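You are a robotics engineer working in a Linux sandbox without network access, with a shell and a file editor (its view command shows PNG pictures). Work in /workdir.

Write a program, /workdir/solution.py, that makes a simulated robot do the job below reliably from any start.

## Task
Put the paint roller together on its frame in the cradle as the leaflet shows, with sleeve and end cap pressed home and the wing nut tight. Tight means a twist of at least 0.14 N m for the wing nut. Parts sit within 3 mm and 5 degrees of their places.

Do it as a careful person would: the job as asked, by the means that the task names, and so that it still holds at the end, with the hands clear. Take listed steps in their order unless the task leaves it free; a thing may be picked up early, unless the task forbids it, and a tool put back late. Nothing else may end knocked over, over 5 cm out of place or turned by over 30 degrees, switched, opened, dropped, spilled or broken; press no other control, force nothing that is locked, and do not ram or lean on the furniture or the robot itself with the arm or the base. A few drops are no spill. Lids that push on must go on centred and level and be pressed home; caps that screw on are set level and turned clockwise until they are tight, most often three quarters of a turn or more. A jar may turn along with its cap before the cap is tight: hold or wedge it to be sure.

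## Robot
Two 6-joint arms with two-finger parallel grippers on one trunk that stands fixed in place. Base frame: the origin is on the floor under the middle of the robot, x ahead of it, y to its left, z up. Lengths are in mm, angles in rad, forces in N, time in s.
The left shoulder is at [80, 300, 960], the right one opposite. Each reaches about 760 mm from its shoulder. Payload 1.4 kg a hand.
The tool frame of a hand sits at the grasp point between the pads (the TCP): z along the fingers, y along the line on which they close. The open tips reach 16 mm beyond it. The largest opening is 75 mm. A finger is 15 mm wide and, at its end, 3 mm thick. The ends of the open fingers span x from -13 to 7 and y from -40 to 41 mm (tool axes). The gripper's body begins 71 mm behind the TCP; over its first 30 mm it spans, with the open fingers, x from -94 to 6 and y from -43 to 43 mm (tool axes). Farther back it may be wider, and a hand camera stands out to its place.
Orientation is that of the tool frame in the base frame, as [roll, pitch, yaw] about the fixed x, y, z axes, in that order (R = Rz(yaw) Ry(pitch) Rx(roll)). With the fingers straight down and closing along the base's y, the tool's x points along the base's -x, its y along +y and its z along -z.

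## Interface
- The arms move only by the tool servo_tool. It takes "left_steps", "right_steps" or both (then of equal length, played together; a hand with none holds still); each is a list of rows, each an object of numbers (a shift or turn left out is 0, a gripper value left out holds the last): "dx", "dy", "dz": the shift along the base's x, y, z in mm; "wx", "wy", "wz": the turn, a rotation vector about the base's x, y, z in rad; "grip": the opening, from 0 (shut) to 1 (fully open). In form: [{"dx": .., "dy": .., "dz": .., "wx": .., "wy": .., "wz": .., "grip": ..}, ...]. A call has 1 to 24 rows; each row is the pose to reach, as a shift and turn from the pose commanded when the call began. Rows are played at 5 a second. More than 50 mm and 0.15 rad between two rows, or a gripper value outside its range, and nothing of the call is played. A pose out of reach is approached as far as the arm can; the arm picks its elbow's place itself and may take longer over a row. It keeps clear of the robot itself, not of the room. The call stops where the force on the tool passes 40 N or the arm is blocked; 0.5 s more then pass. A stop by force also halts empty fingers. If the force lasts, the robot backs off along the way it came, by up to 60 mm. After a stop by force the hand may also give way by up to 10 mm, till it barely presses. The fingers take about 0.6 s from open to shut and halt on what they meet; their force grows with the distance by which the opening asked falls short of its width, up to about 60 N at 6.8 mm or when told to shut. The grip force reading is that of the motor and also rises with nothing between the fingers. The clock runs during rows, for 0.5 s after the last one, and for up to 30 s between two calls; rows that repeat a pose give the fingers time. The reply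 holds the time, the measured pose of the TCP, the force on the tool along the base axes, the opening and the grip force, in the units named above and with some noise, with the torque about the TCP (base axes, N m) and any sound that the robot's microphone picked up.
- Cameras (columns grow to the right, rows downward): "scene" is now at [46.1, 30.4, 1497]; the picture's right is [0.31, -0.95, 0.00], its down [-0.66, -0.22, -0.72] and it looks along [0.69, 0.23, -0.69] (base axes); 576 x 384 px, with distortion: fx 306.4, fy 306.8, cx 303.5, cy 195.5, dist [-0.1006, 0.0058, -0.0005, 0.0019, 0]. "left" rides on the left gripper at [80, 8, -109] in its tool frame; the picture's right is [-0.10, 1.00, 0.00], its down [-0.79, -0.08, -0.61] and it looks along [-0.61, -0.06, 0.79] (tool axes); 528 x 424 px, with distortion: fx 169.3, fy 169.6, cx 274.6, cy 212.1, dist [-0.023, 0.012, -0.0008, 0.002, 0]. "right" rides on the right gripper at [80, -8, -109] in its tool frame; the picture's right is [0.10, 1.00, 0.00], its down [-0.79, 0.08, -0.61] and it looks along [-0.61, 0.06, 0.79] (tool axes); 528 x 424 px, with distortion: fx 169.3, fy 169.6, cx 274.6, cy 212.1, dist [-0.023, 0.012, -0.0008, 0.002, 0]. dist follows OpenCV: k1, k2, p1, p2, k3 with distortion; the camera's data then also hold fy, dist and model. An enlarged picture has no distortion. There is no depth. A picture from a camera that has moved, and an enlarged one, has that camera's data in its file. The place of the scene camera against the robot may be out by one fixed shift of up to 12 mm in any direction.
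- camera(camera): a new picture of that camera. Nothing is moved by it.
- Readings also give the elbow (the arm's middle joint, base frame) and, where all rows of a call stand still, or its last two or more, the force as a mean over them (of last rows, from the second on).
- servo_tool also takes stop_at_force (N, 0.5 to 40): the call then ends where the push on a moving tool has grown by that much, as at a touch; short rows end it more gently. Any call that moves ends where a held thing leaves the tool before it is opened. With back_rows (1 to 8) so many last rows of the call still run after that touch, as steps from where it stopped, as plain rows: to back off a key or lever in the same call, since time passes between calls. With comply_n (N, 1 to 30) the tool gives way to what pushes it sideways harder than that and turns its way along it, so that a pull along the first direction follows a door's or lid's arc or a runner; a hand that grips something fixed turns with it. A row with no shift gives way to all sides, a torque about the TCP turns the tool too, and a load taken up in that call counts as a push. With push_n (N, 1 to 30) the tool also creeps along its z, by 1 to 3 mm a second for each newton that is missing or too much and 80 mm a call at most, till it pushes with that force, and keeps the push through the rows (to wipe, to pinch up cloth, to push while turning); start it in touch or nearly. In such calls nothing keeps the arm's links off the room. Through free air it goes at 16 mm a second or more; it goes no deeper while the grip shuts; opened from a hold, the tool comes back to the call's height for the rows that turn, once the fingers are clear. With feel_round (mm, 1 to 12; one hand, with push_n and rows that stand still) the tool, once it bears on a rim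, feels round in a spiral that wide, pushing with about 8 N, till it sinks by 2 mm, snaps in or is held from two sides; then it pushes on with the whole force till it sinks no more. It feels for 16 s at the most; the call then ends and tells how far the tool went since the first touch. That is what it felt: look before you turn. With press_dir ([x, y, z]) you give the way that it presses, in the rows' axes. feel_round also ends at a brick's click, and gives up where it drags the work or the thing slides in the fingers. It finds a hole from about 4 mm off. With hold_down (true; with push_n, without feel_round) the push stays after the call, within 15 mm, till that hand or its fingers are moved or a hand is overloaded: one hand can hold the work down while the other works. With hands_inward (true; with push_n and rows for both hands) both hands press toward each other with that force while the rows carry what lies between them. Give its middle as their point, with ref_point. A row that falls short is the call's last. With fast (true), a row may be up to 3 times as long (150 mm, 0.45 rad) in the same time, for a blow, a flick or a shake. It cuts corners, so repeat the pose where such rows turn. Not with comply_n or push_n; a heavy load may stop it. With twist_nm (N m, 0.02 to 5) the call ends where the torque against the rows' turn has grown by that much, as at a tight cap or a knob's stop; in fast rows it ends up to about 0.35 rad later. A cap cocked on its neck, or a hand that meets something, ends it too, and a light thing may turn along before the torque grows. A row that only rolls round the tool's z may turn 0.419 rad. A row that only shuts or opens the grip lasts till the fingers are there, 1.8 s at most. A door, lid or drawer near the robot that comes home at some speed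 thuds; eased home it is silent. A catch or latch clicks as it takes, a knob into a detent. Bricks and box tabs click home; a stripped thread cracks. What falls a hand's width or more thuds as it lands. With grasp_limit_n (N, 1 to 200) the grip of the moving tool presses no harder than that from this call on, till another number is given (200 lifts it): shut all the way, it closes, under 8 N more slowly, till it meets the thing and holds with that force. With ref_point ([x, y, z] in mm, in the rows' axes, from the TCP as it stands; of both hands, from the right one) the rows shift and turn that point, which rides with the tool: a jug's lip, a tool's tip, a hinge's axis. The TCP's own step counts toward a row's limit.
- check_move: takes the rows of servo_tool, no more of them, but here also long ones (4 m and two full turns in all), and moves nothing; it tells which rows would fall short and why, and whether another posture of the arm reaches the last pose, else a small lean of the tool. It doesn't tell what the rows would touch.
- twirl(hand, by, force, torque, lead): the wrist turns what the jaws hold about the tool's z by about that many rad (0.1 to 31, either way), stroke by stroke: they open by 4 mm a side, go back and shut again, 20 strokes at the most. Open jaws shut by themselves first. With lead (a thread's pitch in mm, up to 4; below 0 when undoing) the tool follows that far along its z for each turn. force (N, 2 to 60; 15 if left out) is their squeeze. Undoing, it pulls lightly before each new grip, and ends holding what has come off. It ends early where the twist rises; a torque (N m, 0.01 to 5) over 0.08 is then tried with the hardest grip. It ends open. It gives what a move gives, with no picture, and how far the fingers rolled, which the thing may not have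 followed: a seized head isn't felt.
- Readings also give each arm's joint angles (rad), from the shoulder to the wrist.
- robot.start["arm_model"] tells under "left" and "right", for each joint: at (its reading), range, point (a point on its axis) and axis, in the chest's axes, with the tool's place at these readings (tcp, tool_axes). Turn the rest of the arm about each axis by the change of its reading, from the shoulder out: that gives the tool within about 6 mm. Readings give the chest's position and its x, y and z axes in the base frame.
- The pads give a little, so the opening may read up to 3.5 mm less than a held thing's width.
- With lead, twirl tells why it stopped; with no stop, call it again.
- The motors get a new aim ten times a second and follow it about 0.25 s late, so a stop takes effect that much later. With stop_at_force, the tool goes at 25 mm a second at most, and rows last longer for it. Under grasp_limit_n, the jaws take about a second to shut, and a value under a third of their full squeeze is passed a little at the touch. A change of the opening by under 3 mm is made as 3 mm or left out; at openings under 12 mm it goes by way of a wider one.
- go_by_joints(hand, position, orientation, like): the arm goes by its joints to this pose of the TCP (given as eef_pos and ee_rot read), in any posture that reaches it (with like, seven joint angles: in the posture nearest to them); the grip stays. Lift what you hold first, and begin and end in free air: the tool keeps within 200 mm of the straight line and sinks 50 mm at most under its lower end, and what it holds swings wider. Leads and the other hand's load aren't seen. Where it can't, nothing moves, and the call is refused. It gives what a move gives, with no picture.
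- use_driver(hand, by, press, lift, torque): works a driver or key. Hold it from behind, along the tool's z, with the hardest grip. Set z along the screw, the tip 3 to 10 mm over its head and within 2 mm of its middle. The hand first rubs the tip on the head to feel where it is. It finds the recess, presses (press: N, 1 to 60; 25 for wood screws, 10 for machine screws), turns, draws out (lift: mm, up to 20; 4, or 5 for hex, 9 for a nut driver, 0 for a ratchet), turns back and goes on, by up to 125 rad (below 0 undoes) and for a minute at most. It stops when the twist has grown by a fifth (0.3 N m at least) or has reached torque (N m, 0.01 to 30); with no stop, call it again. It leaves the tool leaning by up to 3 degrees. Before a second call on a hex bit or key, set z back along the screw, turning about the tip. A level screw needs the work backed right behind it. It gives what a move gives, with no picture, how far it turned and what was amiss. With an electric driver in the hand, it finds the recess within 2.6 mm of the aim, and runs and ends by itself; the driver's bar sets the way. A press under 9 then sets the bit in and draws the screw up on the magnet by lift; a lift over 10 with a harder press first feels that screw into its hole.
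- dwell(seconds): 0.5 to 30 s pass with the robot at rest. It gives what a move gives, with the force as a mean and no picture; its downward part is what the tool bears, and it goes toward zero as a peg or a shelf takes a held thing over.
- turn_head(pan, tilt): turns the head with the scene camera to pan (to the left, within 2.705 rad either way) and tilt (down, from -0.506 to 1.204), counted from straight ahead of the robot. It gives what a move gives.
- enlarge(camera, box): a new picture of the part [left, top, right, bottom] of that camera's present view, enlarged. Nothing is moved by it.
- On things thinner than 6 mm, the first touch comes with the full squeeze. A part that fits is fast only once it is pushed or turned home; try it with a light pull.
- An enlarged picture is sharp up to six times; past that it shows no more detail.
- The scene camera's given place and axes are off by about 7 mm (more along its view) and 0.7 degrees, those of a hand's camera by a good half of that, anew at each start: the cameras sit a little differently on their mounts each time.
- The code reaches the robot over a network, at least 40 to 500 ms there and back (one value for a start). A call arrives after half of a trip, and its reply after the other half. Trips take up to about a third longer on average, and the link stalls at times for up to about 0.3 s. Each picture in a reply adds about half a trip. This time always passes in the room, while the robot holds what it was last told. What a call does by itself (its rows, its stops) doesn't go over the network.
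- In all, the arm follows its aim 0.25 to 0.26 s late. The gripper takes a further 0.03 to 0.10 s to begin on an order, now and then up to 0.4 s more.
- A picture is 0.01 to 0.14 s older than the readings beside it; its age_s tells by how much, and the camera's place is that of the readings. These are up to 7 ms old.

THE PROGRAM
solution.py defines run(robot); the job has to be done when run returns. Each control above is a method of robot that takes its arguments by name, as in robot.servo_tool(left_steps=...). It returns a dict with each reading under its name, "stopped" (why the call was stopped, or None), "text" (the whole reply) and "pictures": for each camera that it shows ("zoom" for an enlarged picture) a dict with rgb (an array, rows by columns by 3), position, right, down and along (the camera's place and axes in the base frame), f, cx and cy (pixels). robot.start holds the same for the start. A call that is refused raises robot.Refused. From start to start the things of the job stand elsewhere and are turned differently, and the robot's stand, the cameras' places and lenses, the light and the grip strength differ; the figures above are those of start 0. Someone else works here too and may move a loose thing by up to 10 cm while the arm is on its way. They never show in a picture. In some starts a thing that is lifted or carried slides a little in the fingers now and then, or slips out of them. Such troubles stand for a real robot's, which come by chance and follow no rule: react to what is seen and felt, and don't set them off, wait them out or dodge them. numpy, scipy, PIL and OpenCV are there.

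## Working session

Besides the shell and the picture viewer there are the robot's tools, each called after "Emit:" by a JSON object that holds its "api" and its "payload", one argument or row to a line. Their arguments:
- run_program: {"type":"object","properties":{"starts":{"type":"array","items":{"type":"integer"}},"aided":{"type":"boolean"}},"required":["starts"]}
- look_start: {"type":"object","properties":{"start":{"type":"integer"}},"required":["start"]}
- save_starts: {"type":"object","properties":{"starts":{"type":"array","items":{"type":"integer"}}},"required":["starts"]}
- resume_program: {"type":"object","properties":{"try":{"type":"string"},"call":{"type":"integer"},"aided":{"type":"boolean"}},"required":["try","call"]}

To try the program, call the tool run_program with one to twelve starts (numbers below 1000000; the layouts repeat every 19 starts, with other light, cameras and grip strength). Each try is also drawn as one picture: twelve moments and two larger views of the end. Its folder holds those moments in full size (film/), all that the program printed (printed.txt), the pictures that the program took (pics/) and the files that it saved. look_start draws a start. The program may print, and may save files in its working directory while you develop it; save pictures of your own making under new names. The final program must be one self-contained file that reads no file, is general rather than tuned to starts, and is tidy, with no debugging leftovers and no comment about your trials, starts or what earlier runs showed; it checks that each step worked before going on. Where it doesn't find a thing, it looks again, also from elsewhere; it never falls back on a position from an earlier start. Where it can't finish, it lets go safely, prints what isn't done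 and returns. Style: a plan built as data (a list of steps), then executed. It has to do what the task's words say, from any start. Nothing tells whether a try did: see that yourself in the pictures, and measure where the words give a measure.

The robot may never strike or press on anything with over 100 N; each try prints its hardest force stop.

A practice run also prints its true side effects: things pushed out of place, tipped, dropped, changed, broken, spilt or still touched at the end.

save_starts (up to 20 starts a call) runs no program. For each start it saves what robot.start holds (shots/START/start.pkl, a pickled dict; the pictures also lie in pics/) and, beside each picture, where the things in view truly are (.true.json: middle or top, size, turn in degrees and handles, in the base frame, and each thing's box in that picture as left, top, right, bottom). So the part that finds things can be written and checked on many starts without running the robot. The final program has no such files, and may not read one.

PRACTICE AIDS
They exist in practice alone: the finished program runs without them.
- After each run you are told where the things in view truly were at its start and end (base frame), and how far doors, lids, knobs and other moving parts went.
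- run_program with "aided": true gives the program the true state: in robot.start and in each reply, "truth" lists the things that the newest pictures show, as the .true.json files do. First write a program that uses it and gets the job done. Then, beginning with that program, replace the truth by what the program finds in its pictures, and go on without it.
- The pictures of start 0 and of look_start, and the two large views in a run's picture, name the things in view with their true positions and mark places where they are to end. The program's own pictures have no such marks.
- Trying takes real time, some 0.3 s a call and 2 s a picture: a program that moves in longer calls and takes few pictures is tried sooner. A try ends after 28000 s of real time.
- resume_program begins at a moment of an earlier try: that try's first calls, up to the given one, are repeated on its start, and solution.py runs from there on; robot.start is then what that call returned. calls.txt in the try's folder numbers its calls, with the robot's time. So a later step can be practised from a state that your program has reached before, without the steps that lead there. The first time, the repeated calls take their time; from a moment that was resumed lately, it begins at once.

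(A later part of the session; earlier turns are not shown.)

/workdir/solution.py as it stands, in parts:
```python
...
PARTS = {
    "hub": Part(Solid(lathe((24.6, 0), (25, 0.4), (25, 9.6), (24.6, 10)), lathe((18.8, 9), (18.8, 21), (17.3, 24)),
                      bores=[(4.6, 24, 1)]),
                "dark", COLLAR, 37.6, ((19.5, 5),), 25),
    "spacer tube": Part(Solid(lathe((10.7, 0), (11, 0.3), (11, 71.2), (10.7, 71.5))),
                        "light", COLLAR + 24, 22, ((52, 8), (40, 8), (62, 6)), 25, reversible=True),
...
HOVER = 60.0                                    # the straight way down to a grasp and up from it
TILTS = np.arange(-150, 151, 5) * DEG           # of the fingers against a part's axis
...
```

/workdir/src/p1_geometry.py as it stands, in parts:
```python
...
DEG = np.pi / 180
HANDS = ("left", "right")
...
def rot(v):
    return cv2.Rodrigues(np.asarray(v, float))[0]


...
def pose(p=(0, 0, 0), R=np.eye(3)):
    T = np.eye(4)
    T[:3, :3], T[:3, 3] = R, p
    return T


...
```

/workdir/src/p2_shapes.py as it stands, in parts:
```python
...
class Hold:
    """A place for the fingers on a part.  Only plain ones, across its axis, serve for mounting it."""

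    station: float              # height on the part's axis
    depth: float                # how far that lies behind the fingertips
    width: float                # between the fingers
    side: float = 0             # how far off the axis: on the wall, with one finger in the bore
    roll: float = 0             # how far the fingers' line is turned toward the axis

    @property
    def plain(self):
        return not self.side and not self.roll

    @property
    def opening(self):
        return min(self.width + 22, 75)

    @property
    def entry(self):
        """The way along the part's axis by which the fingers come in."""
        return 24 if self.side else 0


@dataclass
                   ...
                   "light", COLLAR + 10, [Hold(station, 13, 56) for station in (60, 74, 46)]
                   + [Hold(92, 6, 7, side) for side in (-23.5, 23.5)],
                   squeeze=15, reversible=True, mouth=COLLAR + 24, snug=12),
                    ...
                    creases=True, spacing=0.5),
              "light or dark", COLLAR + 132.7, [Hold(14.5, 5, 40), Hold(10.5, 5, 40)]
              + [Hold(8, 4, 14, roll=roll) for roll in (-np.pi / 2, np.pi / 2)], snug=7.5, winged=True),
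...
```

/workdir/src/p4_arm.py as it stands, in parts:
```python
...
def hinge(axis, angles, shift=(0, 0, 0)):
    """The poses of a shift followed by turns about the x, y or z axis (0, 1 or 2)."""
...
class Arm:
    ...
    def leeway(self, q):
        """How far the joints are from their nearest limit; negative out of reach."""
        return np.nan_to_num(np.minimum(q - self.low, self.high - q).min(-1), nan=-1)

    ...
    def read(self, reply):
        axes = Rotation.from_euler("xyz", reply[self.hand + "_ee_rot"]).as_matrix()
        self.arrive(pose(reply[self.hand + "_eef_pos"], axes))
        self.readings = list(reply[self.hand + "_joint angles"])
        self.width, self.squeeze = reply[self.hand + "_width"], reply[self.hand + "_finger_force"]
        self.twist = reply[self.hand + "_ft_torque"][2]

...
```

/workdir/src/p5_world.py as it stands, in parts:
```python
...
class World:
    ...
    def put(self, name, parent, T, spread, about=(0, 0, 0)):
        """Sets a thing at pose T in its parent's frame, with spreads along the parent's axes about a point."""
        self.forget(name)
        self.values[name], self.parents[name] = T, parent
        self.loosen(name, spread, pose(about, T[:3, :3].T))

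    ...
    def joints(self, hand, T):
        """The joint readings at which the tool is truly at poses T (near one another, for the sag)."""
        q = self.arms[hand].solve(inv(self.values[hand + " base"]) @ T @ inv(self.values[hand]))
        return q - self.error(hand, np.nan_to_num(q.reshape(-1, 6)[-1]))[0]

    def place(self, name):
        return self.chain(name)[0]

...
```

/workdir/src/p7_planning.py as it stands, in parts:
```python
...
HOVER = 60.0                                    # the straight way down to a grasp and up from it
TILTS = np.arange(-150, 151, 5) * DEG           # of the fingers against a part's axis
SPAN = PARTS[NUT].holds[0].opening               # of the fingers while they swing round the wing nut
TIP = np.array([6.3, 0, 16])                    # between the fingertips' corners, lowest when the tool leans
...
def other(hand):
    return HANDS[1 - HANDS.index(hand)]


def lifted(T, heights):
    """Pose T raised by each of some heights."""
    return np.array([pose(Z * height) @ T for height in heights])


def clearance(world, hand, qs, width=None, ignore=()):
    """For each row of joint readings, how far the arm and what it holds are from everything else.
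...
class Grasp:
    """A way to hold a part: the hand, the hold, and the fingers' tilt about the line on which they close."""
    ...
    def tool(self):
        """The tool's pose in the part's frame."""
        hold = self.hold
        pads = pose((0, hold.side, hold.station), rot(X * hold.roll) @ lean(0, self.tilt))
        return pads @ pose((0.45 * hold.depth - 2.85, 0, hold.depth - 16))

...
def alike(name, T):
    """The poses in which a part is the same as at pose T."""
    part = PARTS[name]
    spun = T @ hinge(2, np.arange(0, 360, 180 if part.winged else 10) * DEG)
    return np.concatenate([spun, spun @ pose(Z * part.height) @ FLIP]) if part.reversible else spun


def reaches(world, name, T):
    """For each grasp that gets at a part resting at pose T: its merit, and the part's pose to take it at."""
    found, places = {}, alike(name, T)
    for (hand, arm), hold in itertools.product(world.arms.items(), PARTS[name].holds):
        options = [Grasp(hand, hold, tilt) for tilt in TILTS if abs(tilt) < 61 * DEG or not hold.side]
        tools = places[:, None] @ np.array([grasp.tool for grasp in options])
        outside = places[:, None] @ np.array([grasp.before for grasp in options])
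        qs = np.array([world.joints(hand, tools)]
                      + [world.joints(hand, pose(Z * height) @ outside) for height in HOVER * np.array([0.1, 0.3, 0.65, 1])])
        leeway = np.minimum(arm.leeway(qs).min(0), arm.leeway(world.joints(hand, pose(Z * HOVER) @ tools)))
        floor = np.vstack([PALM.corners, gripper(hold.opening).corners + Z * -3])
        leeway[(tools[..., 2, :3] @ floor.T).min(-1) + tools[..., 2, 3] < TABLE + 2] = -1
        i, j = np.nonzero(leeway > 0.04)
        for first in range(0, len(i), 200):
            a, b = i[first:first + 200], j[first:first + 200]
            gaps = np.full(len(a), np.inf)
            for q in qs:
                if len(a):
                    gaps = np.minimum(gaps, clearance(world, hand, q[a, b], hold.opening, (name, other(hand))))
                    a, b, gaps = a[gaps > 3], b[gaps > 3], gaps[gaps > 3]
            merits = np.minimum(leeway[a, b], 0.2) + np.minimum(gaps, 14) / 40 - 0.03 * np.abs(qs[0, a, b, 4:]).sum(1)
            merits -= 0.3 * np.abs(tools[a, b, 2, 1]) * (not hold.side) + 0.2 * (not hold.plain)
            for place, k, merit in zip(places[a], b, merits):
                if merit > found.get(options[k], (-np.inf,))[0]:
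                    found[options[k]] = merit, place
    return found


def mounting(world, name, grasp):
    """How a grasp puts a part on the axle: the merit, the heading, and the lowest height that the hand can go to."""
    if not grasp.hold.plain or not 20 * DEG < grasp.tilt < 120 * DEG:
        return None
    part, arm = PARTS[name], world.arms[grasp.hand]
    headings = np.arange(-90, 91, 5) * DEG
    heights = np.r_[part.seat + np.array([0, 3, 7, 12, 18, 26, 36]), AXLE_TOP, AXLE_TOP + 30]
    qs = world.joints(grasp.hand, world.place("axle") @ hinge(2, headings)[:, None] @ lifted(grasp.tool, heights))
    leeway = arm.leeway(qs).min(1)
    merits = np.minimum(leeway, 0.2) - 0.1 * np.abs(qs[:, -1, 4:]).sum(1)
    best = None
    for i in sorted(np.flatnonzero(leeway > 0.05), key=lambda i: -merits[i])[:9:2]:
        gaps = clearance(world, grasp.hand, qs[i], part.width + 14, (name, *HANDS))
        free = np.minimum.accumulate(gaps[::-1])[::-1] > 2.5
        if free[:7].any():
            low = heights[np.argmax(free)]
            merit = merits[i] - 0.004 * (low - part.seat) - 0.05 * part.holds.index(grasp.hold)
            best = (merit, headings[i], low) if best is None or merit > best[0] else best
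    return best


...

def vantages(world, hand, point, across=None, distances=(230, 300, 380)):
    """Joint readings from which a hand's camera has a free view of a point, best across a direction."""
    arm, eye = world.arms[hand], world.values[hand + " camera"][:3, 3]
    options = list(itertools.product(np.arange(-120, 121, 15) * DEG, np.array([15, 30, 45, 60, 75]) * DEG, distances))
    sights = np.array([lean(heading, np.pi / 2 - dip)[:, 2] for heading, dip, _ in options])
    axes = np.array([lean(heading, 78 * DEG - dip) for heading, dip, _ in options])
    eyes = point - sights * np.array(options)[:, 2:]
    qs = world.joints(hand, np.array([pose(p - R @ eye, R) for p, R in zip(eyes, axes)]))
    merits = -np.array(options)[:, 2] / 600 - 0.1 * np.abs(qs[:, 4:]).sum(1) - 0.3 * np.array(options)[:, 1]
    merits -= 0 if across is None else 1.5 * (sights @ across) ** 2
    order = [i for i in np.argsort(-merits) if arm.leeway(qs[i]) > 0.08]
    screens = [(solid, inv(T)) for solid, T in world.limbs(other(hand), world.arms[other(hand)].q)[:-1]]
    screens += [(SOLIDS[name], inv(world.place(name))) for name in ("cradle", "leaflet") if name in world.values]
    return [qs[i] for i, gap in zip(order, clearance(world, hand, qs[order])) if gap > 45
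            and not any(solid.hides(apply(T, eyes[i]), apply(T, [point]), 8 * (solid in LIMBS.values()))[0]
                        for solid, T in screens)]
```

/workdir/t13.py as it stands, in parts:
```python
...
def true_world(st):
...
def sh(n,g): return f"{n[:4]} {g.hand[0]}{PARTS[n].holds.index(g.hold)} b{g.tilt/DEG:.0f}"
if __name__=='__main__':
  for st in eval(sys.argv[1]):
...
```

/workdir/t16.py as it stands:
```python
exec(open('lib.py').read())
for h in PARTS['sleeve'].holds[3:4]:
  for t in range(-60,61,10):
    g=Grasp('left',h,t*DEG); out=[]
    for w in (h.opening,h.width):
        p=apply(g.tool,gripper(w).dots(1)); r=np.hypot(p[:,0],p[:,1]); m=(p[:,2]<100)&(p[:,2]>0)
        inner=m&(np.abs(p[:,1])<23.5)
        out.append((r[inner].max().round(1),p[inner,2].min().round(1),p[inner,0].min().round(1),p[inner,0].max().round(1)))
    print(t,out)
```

View /workdir/v/m1.png

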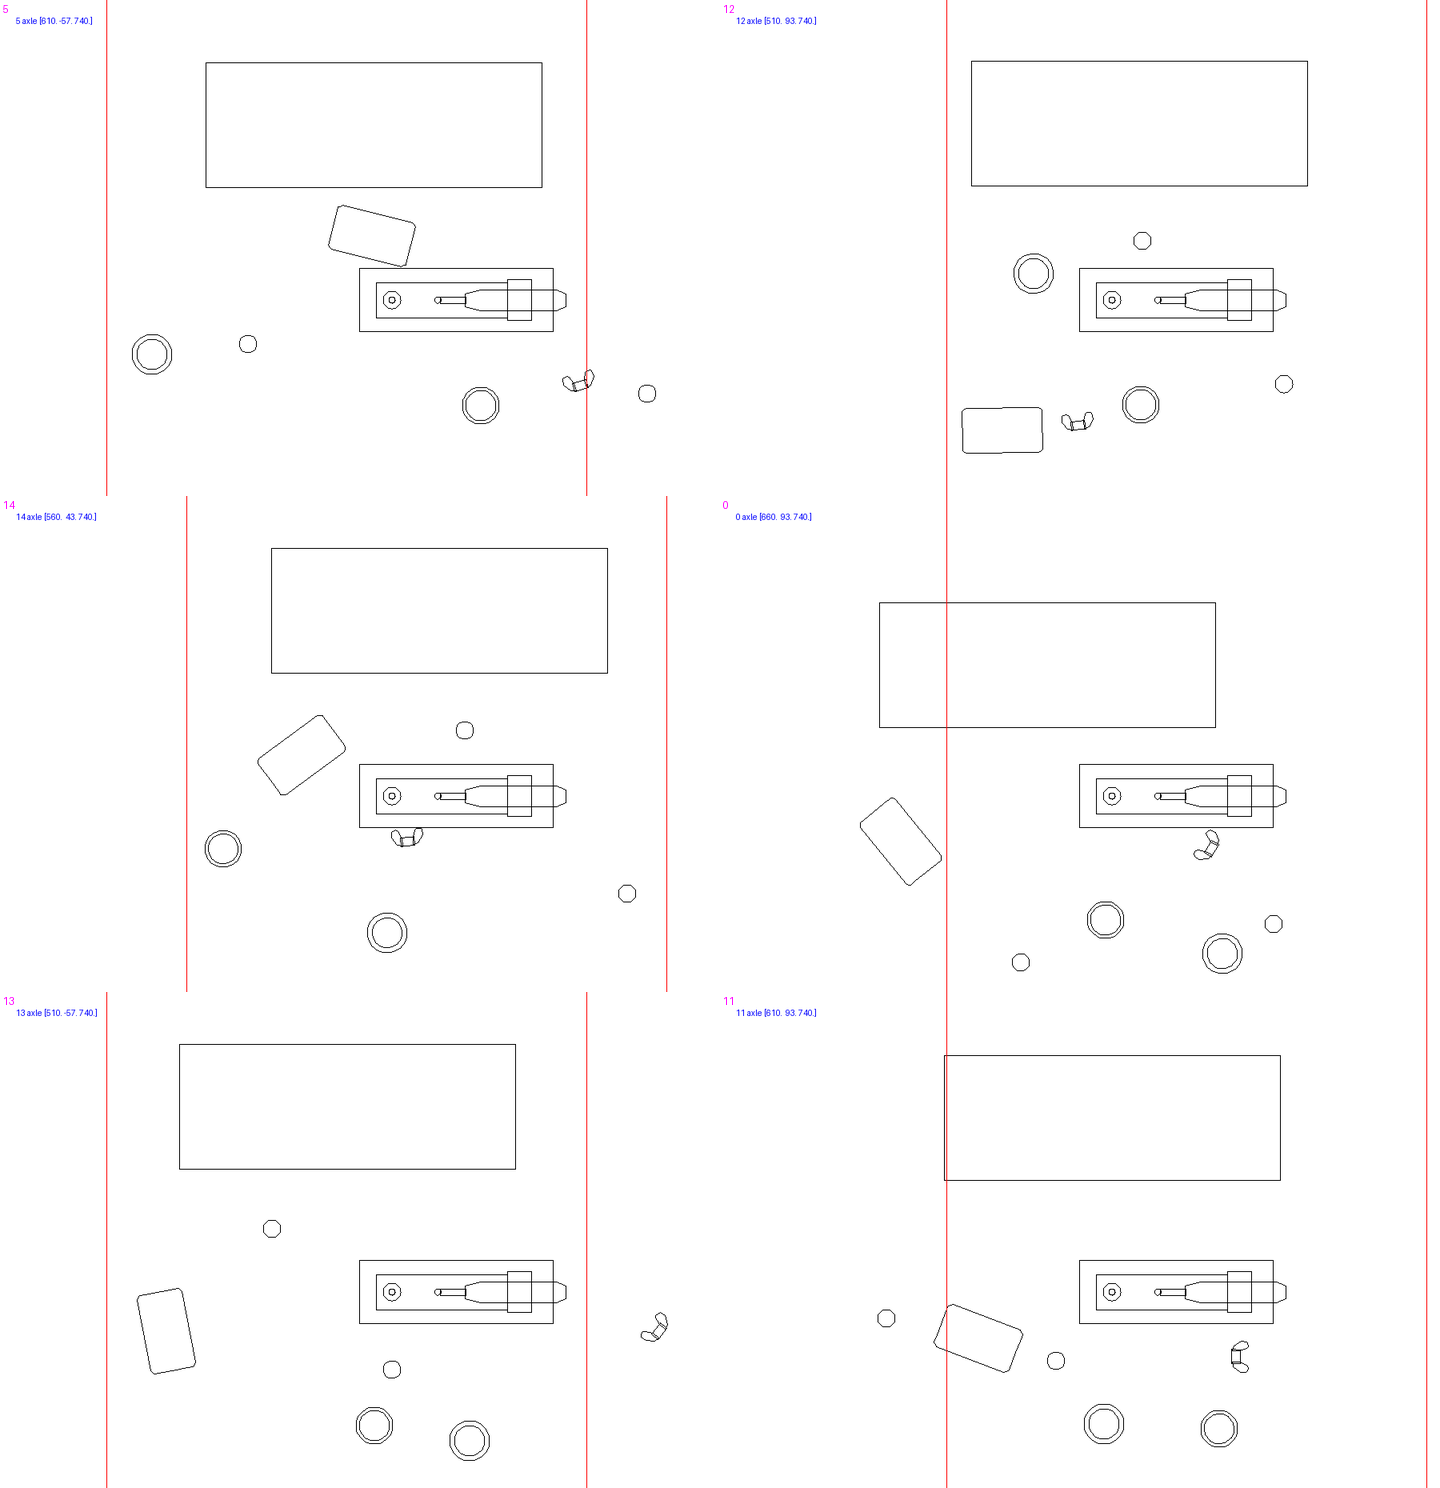

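```bash
cd /workdir && cat > t18.py <<'E'
exec(open('t13.py').read().split("if __name__")[0])
st,n=int(sys.argv[1]),sys.argv[2]; w=true_world(st)
if len(sys.argv)<4:
  for m,p in PARTS.items():
    if m==n: break
    w.put(m,'axle',pose(Z*p.seat),np.zeros(6))
T=w.place(n); pl=alike(n,T)
for hand in HANDS:
  for k,h in enumerate(PARTS[n].holds):
    out=[]
    for t in TILTS:
        g=Grasp(hand,h,t); tools=pl@g.tool; q=w.joints(hand,tools); q2=w.joints(hand,pose(Z*HOVER)@pl@g.before); l=np.minimum(w.arms[hand].leeway(q),w.arms[hand].leeway(q2)); ok=l>0.04
        if ok.any():
            c=clearance(w,hand,q[ok],h.opening,(n,other(hand))); c2=clearance(w,hand,q2[ok],h.opening,(n,other(hand))); i=np.argmax(np.minimum(c,c2))
            if min(c[i],c2[i])>-3: out.append(f'{t/DEG:.0f}:{c[i]:.1f}/{c2[i]:.0f}/l{l[ok][i]:.2f}')
    print(hand,k,*out)
E
python3 t18.py 14 'wing nut'; echo;  python3 t18.py 14 'wing nut' early; echo; python3 t18.py 5 sleeve; echo; python3 t18.py 5 sleeve early; echo;  python3 t18.py 0 'wing nut'; echo;  python3 t18.py 13 'wing nut'; echo;  python3 t18.py 12 bush early
```

```text
left 0 130:-2.4/5/l1.06 135:-2.4/10/l1.02 140:-2.4/17/l0.96
left 1 125:-2.1/3/l0.97 130:1.5/5/l1.08 135:1.6/13/l1.01 140:1.6/21/l0.95
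left 2
left 3
right 0 130:-2.4/5/l0.95 135:-2.4/10/l1.07 140:-2.4/17/l1.07
right 1 125:-2.1/3/l0.84 130:1.5/5/l0.98 135:1.6/13/l1.09 140:1.6/21/l1.06
right 2
right 3

left 0 115:-2.5/2/l0.67 120:-2.3/9/l0.82 125:-2.4/17/l0.95 130:-2.4/18/l1.06 135:-2.4/18/l1.02 140:-2.4/19/l0.96
left 1 105:-1.7/0/l0.31 110:-1.6/3/l0.53 120:1.7/13/l0.84 125:1.6/19/l0.97 130:1.5/20/l1.08 135:1.6/20/l1.01 140:1.6/21/l0.95
left 2
left 3
right 0 115:-2.5/2/l0.45 120:-2.3/9/l0.65 125:-2.4/17/l0.82 130:-2.4/18/l0.95 135:-2.4/18/l1.07 140:-2.4/19/l1.07
right 1 110:-1.6/3/l0.22 120:1.7/13/l0.68 125:1.6/19/l0.84 130:1.5/20/l0.98 135:1.6/20/l1.09 140:1.6/21/l1.06
right 2
right 3

left 0
left 1
left 2
left 3 -125:3.8/4/l0.15 -120:1.6/-2/l0.25 -80:-2.7/21/l0.55 -75:1.2/30/l0.28 -70:2.8/39/l0.33 -65:2.6/40/l0.36 -60:2.4/39/l0.36 -55:2.3/38/l0.34 -50:2.2/35/l0.29 -45:2.2/31/l0.20 55:12.7/25/l0.14 60:16.9/30/l0.34 65:21.8/32/l0.29 70:26.1/36/l0.41 75:25.2/41/l0.46 80:20.3/31/l0.46 85:15.3/31/l0.47 90:9.8/14/l0.44 95:6.8/11/l0.46 100:4.2/11/l0.44 105:-2.0/3/l0.46
left 4 -75:3.7/30/l0.25 -70:7.5/38/l0.30 -65:14.1/41/l0.53 -60:22.6/45/l0.53 -55:27.8/44/l0.53 -50:28.3/41/l0.52 -45:28.3/39/l0.47 -40:19.0/37/l0.49 -35:7.6/31/l0.48 -30:0.9/21/l0.35 -25:-1.0/10/l0.15 65:-2.9/33/l0.35 70:2.0/28/l0.10 75:2.1/33/l0.21 80:0.6/25/l0.27 85:-0.8/13/l0.31 90:-1.9/11/l0.39 95:-1.8/4/l0.37 100:-1.5/-2/l0.25
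right 0
right 1
right 2
right 3
right 4

left 0
left 1
left 2
left 3 -120:1.5/5/l0.32 -115:-2.4/1/l0.15 -80:1.4/28/l0.20 -75:3.0/37/l0.28 -70:2.8/39/l0.33 -65:2.6/40/l0.36 -60:2.4/39/l0.36 -55:2.3/38/l0.34 -50:2.2/35/l0.29 -45:2.2/31/l0.20 55:8.1/24/l0.24 60:15.4/26/l0.09 65:21.8/32/l0.29 70:23.4/36/l0.41 75:22.3/40/l0.45 80:12.5/27/l0.44 85:8.6/15/l0.43 90:3.4/14/l0.44 95:5.0/5/l0.42 100:4.5/5/l0.44 105:5.9/-0/l0.40 110:-0.3/1/l0.38 115:-2.5/-2/l0.36 120:1.0/1/l0.26
left 4 -85:-2.3/20/l0.47 -80:4.8/28/l0.17 -75:13.4/37/l0.25 -70:19.5/38/l0.30 -65:24.0/39/l0.32 -60:27.4/38/l0.31 -55:27.4/36/l0.28 -50:24.8/33/l0.21 -45:21.4/39/l0.47 -40:18.8/35/l0.37 -35:6.5/31/l0.43 -30:0.9/21/l0.35 -25:-1.0/10/l0.15 65:-2.9/33/l0.35 70:2.0/28/l0.10 75:2.1/33/l0.21 80:2.1/25/l0.27 85:2.2/13/l0.31 90:2.4/2/l0.31 95:-0.2/-0/l0.29 100:2.8/-0/l0.25 105:-1.4/-1/l0.32 110:-2.8/2/l0.29 125:-2.6/-2/l0.37 135:-2.1/-1/l0.33
right 0
right 1
right 2
right 3 110:-0.3/1/l0.09 115:-2.5/-2/l0.31 120:1.0/1/l0.23 125:-0.5/-2/l0.37 130:-1.1/5/l0.17 140:-0.3/1/l0.36 145:-1.2/2/l0.04 150:-1.5/-1/l0.13
right 4 -110:-2.4/2/l0.05

left 0
left 1
left 2
left 3 -55:2.7/19/l0.17 -50:6.7/25/l0.48 -45:7.4/25/l0.69 -40:3.3/26/l0.85 125:2.7/19/l0.17 130:6.7/25/l0.48 135:7.4/25/l0.69 140:3.3/26/l0.85
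right 0
right 1
right 2 -135:-1.7/26/l0.07 -130:6.9/26/l0.08 -125:7.2/26/l0.08 -120:7.4/26/l0.08 45:-1.7/26/l0.07 50:6.9/26/l0.08 55:7.2/26/l0.08 60:7.4/26/l0.08
right 3 -40:3.3/26/l0.24 140:3.3/26/l0.24

left 0
left 1
left 2
left 3
right 0 75:1.8/-1/l0.35 80:-2.6/4/l0.43
right 1 70:-0.2/-1/l0.28 75:3.8/2/l0.36 80:0.8/6/l0.44
right 2
right 3 -75:0.4/0/l0.91 -70:6.0/6/l1.04 -65:8.1/12/l1.09 -60:7.8/18/l0.99 -55:7.6/24/l0.90 -50:7.5/31/l0.81 -45:7.4/36/l0.74 -40:3.3/42/l0.67 105:0.4/0/l0.91 110:6.0/6/l1.04 115:8.1/12/l1.09 120:7.8/18/l0.99 125:7.6/24/l0.90 130:7.5/31/l0.81 135:7.4/36/l0.74 140:3.3/42/l0.67

left 0 -150:-2.2/9/l0.24 -145:-2.4/15/l0.23 -140:-2.5/2/l0.90 -135:-2.6/22/l0.17 -30:2.1/22/l0.16 25:4.1/7/l0.17 30:2.1/9/l0.21 35:3.5/15/l0.20 40:1.7/14/l0.39 45:3.8/22/l0.14 50:-2.4/0/l1.08 150:-2.9/20/l0.18
left 1 -150:2.0/2/l0.53 -145:2.1/15/l0.22 -140:-1.2/14/l0.40 -135:1.3/22/l0.16 -130:-2.1/22/l0.29 -30:-0.7/22/l0.17 -25:2.1/22/l0.04 25:2.6/7/l0.18 30:2.0/2/l0.53 35:2.1/3/l0.76 40:-1.2/14/l0.40 45:1.3/22/l0.16 50:-2.1/22/l0.29 150:-0.7/22/l0.17
right 0 -140:-2.5/-0/l0.09 -135:-2.6/-1/l0.39 40:-0.7/3/l0.29 45:-1.3/-1/l0.38 50:-2.4/0/l0.57
right 1 -140:-2.3/-0/l0.07 -135:-1.8/2/l0.07 40:-2.3/-0/l0.07 45:-1.8/2/l0.07
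```

```bash
cd /workdir && python3 - <<'E'
import re
def sub(f,a,b,n=1):
    s=open(f).read(); assert s.count(a)>=1,(f,a); open(f,'w').write(s.replace(a,b) if n==0 else s.replace(a,b,n))
f='src/p2_shapes.py'
sub(f,'''    @property
    def opening(self):
        return min(self.width + 22, 75)
''','''    @property
    def point(self):
        """The middle between the pads.  A finger that slants into a bore is centred in it."""
        return np.array([7 if self.side else 0, self.side, self.station])

    @property
    def tilts(self):
        """The angles that the fingers may make with the part's axis."""
        return (np.arange(40, 61, 5) if self.side else np.arange(-150, 151, 5)) * DEG

    @property
    def opening(self):
        return min(self.width + 22, 75)
''')
sub(f,'[Hold(92, 6, 7, side) for side in (-23.5, 23.5)]','[Hold(92, 6, 14, side) for side in (-21, 21)]')
sub(f,'[Hold(14.5, 5, 40), Hold(10.5, 5, 40)]','[Hold(station, 5, 40) for station in (14.5, 11.5, 8.5)]')
f='src/p7_planning.py'
sub(f,"TILTS = np.arange(-150, 151, 5) * DEG           # of the fingers against a part's axis\n","")
sub(f,"opening               #","opening              #")
sub(f,"pose((0, hold.side, hold.station), rot(X * hold.roll)","pose(hold.point, rot(X * hold.roll)")
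sub(f,"for tilt in TILTS if abs(tilt) < 61 * DEG or not hold.side]","for tilt in hold.tilts]")
sub(f,"+ 0.2 * (not hold.plain)\n","+ 0.2 * (not hold.plain) + 0.02 * rank\n")
sub(f,"for (hand, arm), hold in itertools.product(world.arms.items(), PARTS[name].holds):","for (hand, arm), (rank, hold) in itertools.product(world.arms.items(), enumerate(PARTS[name].holds)):")
sub(f,"- 0.05 * part.holds.index(grasp.hold)","- 0.03 * part.holds.index(grasp.hold)")
sub(f,'''def vantages(world, hand, point, across=None, distances=(230, 300, 380)):
    """Joint readings from which a hand's camera has a free view of a point, best across a direction."""''','''def vantages(world, hand, point, across=None):
    """Joint readings from which a hand's camera has a free view of a point: across a direction, else from above."""''')
sub(f,"np.array([15, 30, 45, 60, 75]) * DEG, distances))","np.arange(15, 76, 15) * DEG, (230, 300, 380)))")
sub(f,'''    merits = -np.array(options)[:, 2] / 600 - 0.1 * np.abs(qs[:, 4:]).sum(1) - 0.3 * np.array(options)[:, 1]
    merits -= 0 if across is None else 1.5 * (sights @ across) ** 2
''','''    _, dips, distances = np.array(options).T
    merits = dips if across is None else -0.3 * dips - 1.5 * (sights @ across) ** 2
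    merits = merits - distances / 600 - 0.1 * np.abs(qs[:, 4:]).sum(1)
''')
E
sed -i 's/for t in TILTS:/for t in h.tilts:/' t18.py; sed -i 's/range(-60,61,10)/range(40,61,5)/; s/<23.5/<21/' t16.py; python3 t16.py; python3 t13.py '[0,5,13,14]'
```

```text
40 [(np.float64(15.4), np.float64(83.5), np.float64(-7.5), np.float64(15.1)), (np.float64(20.6), np.float64(83.5), np.float64(-7.5), np.float64(15.1))]
45 [(np.float64(15.2), np.float64(83.4), np.float64(-9.5), np.float64(14.9)), (np.float64(20.4), np.float64(83.4), np.float64(-9.5), np.float64(14.9))]
50 [(np.float64(15.2), np.float64(83.4), np.float64(-11.7), np.float64(14.9)), (np.float64(20.5), np.float64(83.4), np.float64(-11.7), np.float64(14.9))]
55 [(np.float64(15.3), np.float64(83.5), np.float64(-15.0), np.float64(14.9)), (np.float64(20.4), np.float64(83.5), np.float64(-15.0), np.float64(14.9))]
60 [(np.float64(19.4), np.float64(83.7), np.float64(-18.6), np.float64(14.8)), (np.float64(23.0), np.float64(83.7), np.float64(-18.6), np.float64(14.8))]
0 [660.  93.]: hub l0 b50 m0.52 +0.20 drop0 0s | spac l0 b55 m0.55 +0.20 drop0 1s | slee l0 b140 m0.51 STAGE 180 2s | end  l0 b50 m0.55 +0.19 drop3 0s | bush r0 b-40 m0.30 STAGE 90 7s | wing l4 b135 m0.10 STAGE 90 10s | 
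5 [610. -57.]: hub l0 b5 m0.55 STAGE 0 0s | spac r0 b50 m0.55 +0.20 drop0 1s | slee l3 b60 m0.18 STAGE 0 2s | end  r0 b45 m0.55 +0.18 drop3 0s | bush r0 b45 m0.36 +0.18 drop3 0s | wing r0 b100 m0.38 +0.14 drop0 0s | 
13 [510. -57.]: hub r0 b25 m0.55 +0.20 drop0 1s | spac l0 b45 m0.55 +0.20 drop0 1s | slee l0 b85 m0.54 +0.20 drop0 1s | end  l0 b40 m0.55 +0.18 drop3 1s | bush r0 b30 m0.37 +0.18 drop3 1s | wing r4 b-65 m0.10 STAGE 90 13s | 
14 [560.  43.]: hub l0 b35 m0.55 +0.19 drop0 1s | spac r2 b40 m0.27 STAGE 0 12s | slee l0 b130 m0.51 STAGE 180 3s | end  l0 b35 m0.55 +0.18 drop3 0s | bush r0 b45 m0.36 +0.19 drop3 0s | wing r2 b130 m0.22 STAGE 90 2s | 
```

```bash
cd /workdir && python3 t18.py 0 bush; cat > t19.py <<'E'
exec(open('t13.py').read().split("if __name__")[0])
st,n=int(sys.argv[1]),sys.argv[2]; w=true_world(st)
for m,p in PARTS.items():
    if m==n: break
    w.put(m,'axle',pose(Z*p.seat),np.zeros(6))
for hand in HANDS:
  for h in PARTS[n].holds[:1]:
    for t in np.arange(35,61,2.5):
        g=Grasp(hand,h,t*DEG); hs=np.arange(-90,91,5)*DEG
        qs=w.joints(hand,w.place('axle')@hinge(2,hs)[:,None]@lifted(g.tool,[PARTS[n].seat,194,204,224])); l=w.arms[hand].leeway(qs); i=np.argmax(l.min(1))
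        print(hand,t,l[i],hs[i]/DEG,qs[i,-1],mounting(w,n,g))
print(w.arms['left'].low,w.arms['left'].high,w.arms['left'].lengths,w.arms['left'].tail)
E
python3 t19.py 0 bush
```

```text
left 0 -150:-2.2/38/l0.17 -145:-2.4/51/l0.56 -140:-2.5/55/l0.71 -135:-2.6/57/l0.92 -45:-2.0/38/l0.04 -40:6.6/37/l0.05 -35:6.7/35/l0.06 -30:6.9/32/l0.06 30:6.8/40/l0.21 35:6.6/41/l0.26 40:6.5/58/l0.75 45:6.4/60/l0.91 50:2.4/60/l1.04 140:-2.4/36/l0.05 145:-2.3/35/l0.06 150:-2.1/32/l0.06
left 1 -150:2.3/42/l0.28 -145:2.1/51/l0.56 -140:2.0/57/l0.75 -135:1.9/60/l0.91 -130:-2.1/58/l1.00 -40:2.1/37/l0.05 -35:2.2/35/l0.06 -30:2.4/32/l0.06 30:2.3/40/l0.22 35:2.1/51/l0.56 40:2.0/56/l0.73 45:1.9/57/l0.79 50:-2.1/58/l1.00 140:2.1/37/l0.05 145:2.2/35/l0.06 150:2.4/32/l0.06
right 0 -150:-2.2/58/l1.09 -145:-2.4/58/l1.12 -140:-2.5/58/l1.11 -135:-2.6/57/l0.72 -45:-2.0/-1/l0.44 -40:6.6/36/l0.18 -35:6.7/40/l0.24 -30:6.9/44/l0.29 -25:7.1/60/l0.16 -20:7.4/51/l0.36 -15:7.7/60/l0.12 -10:8.1/41/l0.16 -5:8.5/40/l0.17 0:9.0/58/l0.42 5:8.5/39/l0.40 10:8.1/59/l0.33 15:7.7/52/l0.64 20:7.4/59/l0.67 25:7.1/60/l0.94 30:6.8/56/l0.35 35:6.6/60/l1.12 40:6.5/42/l1.04 45:6.4/60/l0.72 50:2.4/60/l0.72 140:-2.4/48/l0.52 145:-2.3/39/l0.26 150:-2.1/31/l0.41
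right 1 -150:2.3/60/l0.84 -145:2.1/60/l1.21 -140:2.0/60/l0.74 -135:1.9/60/l0.72 -130:-2.1/58/l0.95 -40:2.1/60/l0.43 -35:2.2/22/l0.22 -30:2.4/54/l0.53 -25:2.6/57/l0.54 -20:2.9/40/l0.19 -15:3.2/45/l0.25 -10:3.6/60/l0.28 -5:4.0/47/l0.28 0:4.5/42/l0.32 5:4.0/49/l0.43 10:3.6/53/l0.49 15:3.2/52/l0.65 20:2.9/60/l0.60 25:2.6/60/l0.76 30:2.3/60/l1.07 35:2.1/60/l0.73 40:2.0/60/l0.74 45:1.9/60/l0.72 50:-2.1/58/l0.94 140:2.1/60/l0.43 145:2.2/60/l0.41 150:2.4/54/l0.53
left 35.0 [-1. -1. -1. -1.] -90.0 [-0.23   nan   nan   nan  0.59  1.29] None
left 37.5 [-1. -1. -1. -1.] -90.0 [-0.22   nan   nan   nan  0.64  1.3 ] None
left 40.0 [-1. -1. -1. -1.] -90.0 [-0.21   nan   nan   nan  0.68  1.3 ] None
left 42.5 [-1. -1. -1. -1.] -90.0 [-0.2    nan   nan   nan  0.72  1.31] None
left 45.0 [-1. -1. -1. -1.] -90.0 [-0.19   nan   nan   nan  0.77  1.31] None
left 47.5 [0.46 0.37 0.31 0.16] -20.0 [-0.33  0.95  0.36  0.99  0.01  0.01] (np.float64(0.14992973103713456), np.float64(-0.3490658503988659), np.float64(177.6))
left 50.0 [0.57 0.5  0.46 0.35] -20.0 [-0.33  0.87  0.55  0.85  0.02  0.01] (np.float64(0.18520435784477057), np.float64(-0.3490658503988659), np.float64(177.6))
left 52.5 [0.67 0.61 0.57 0.49] -20.0 [-0.33  0.81  0.69  0.73  0.02  0.01] (np.float64(0.18518374263649515), np.float64(-0.3490658503988659), np.float64(177.6))
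left 55.0 [0.76 0.71 0.67 0.6 ] -20.0 [-0.33  0.76  0.8   0.62  0.02  0.01] (np.float64(0.1851692342812051), np.float64(-0.3490658503988659), np.float64(177.6))
left 57.5 [0.84 0.79 0.76 0.7 ] -20.0 [-0.33  0.72  0.9   0.52  0.02  0.01] (np.float64(0.18516110088089158), np.float64(-0.3490658503988659), np.float64(177.6))
left 60.0 [0.91 0.87 0.84 0.78] -20.0 [-0.33  0.69  0.98  0.42  0.02  0.01] (np.float64(0.1851595941614925), np.float64(-0.3490658503988659), np.float64(177.6))
right 35.0 [-1. -1. -1. -1.] -90.0 [0.65  nan  nan  nan 0.47 2.32] None
right 37.5 [-1. -1. -1. -1.] -90.0 [0.66  nan  nan  nan 0.5  2.34] None
right 40.0 [-1. -1. -1. -1.] -90.0 [0.67  nan  nan  nan 0.53 2.37] None
right 42.5 [-1. -1. -1. -1.] -90.0 [0.67  nan  nan  nan 0.56 2.4 ] None
right 45.0 [-1. -1. -1. -1.] -90.0 [0.68  nan  nan  nan 0.58 2.42] None
right 47.5 [-1. -1. -1. -1.] -90.0 [0.69  nan  nan  nan 0.61 2.45] None
right 50.0 [-1. -1. -1. -1.] -90.0 [0.69  nan  nan  nan 0.63 2.48] None
right 52.5 [-1. -1. -1. -1.] -90.0 [0.7   nan  nan  nan 0.65 2.52] None
right 55.0 [-1. -1. -1. -1.] -90.0 [0.71  nan  nan  nan 0.67 2.55] None
right 57.5 [-1. -1. -1. -1.] -90.0 [0.71  nan  nan  nan 0.69 2.59] None
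right 60.0 [-1. -1. -1. -1.] -90.0 [0.72  nan  nan  nan 0.71 2.62] None
[-3.02 -1.54  0.2  -1.3  -1.54 -2.06] [2.58 2.06 2.81 1.78 1.54 2.06] [ 20.   263.99 252.31  73.94] [ 43.96   0.04 166.31]
```

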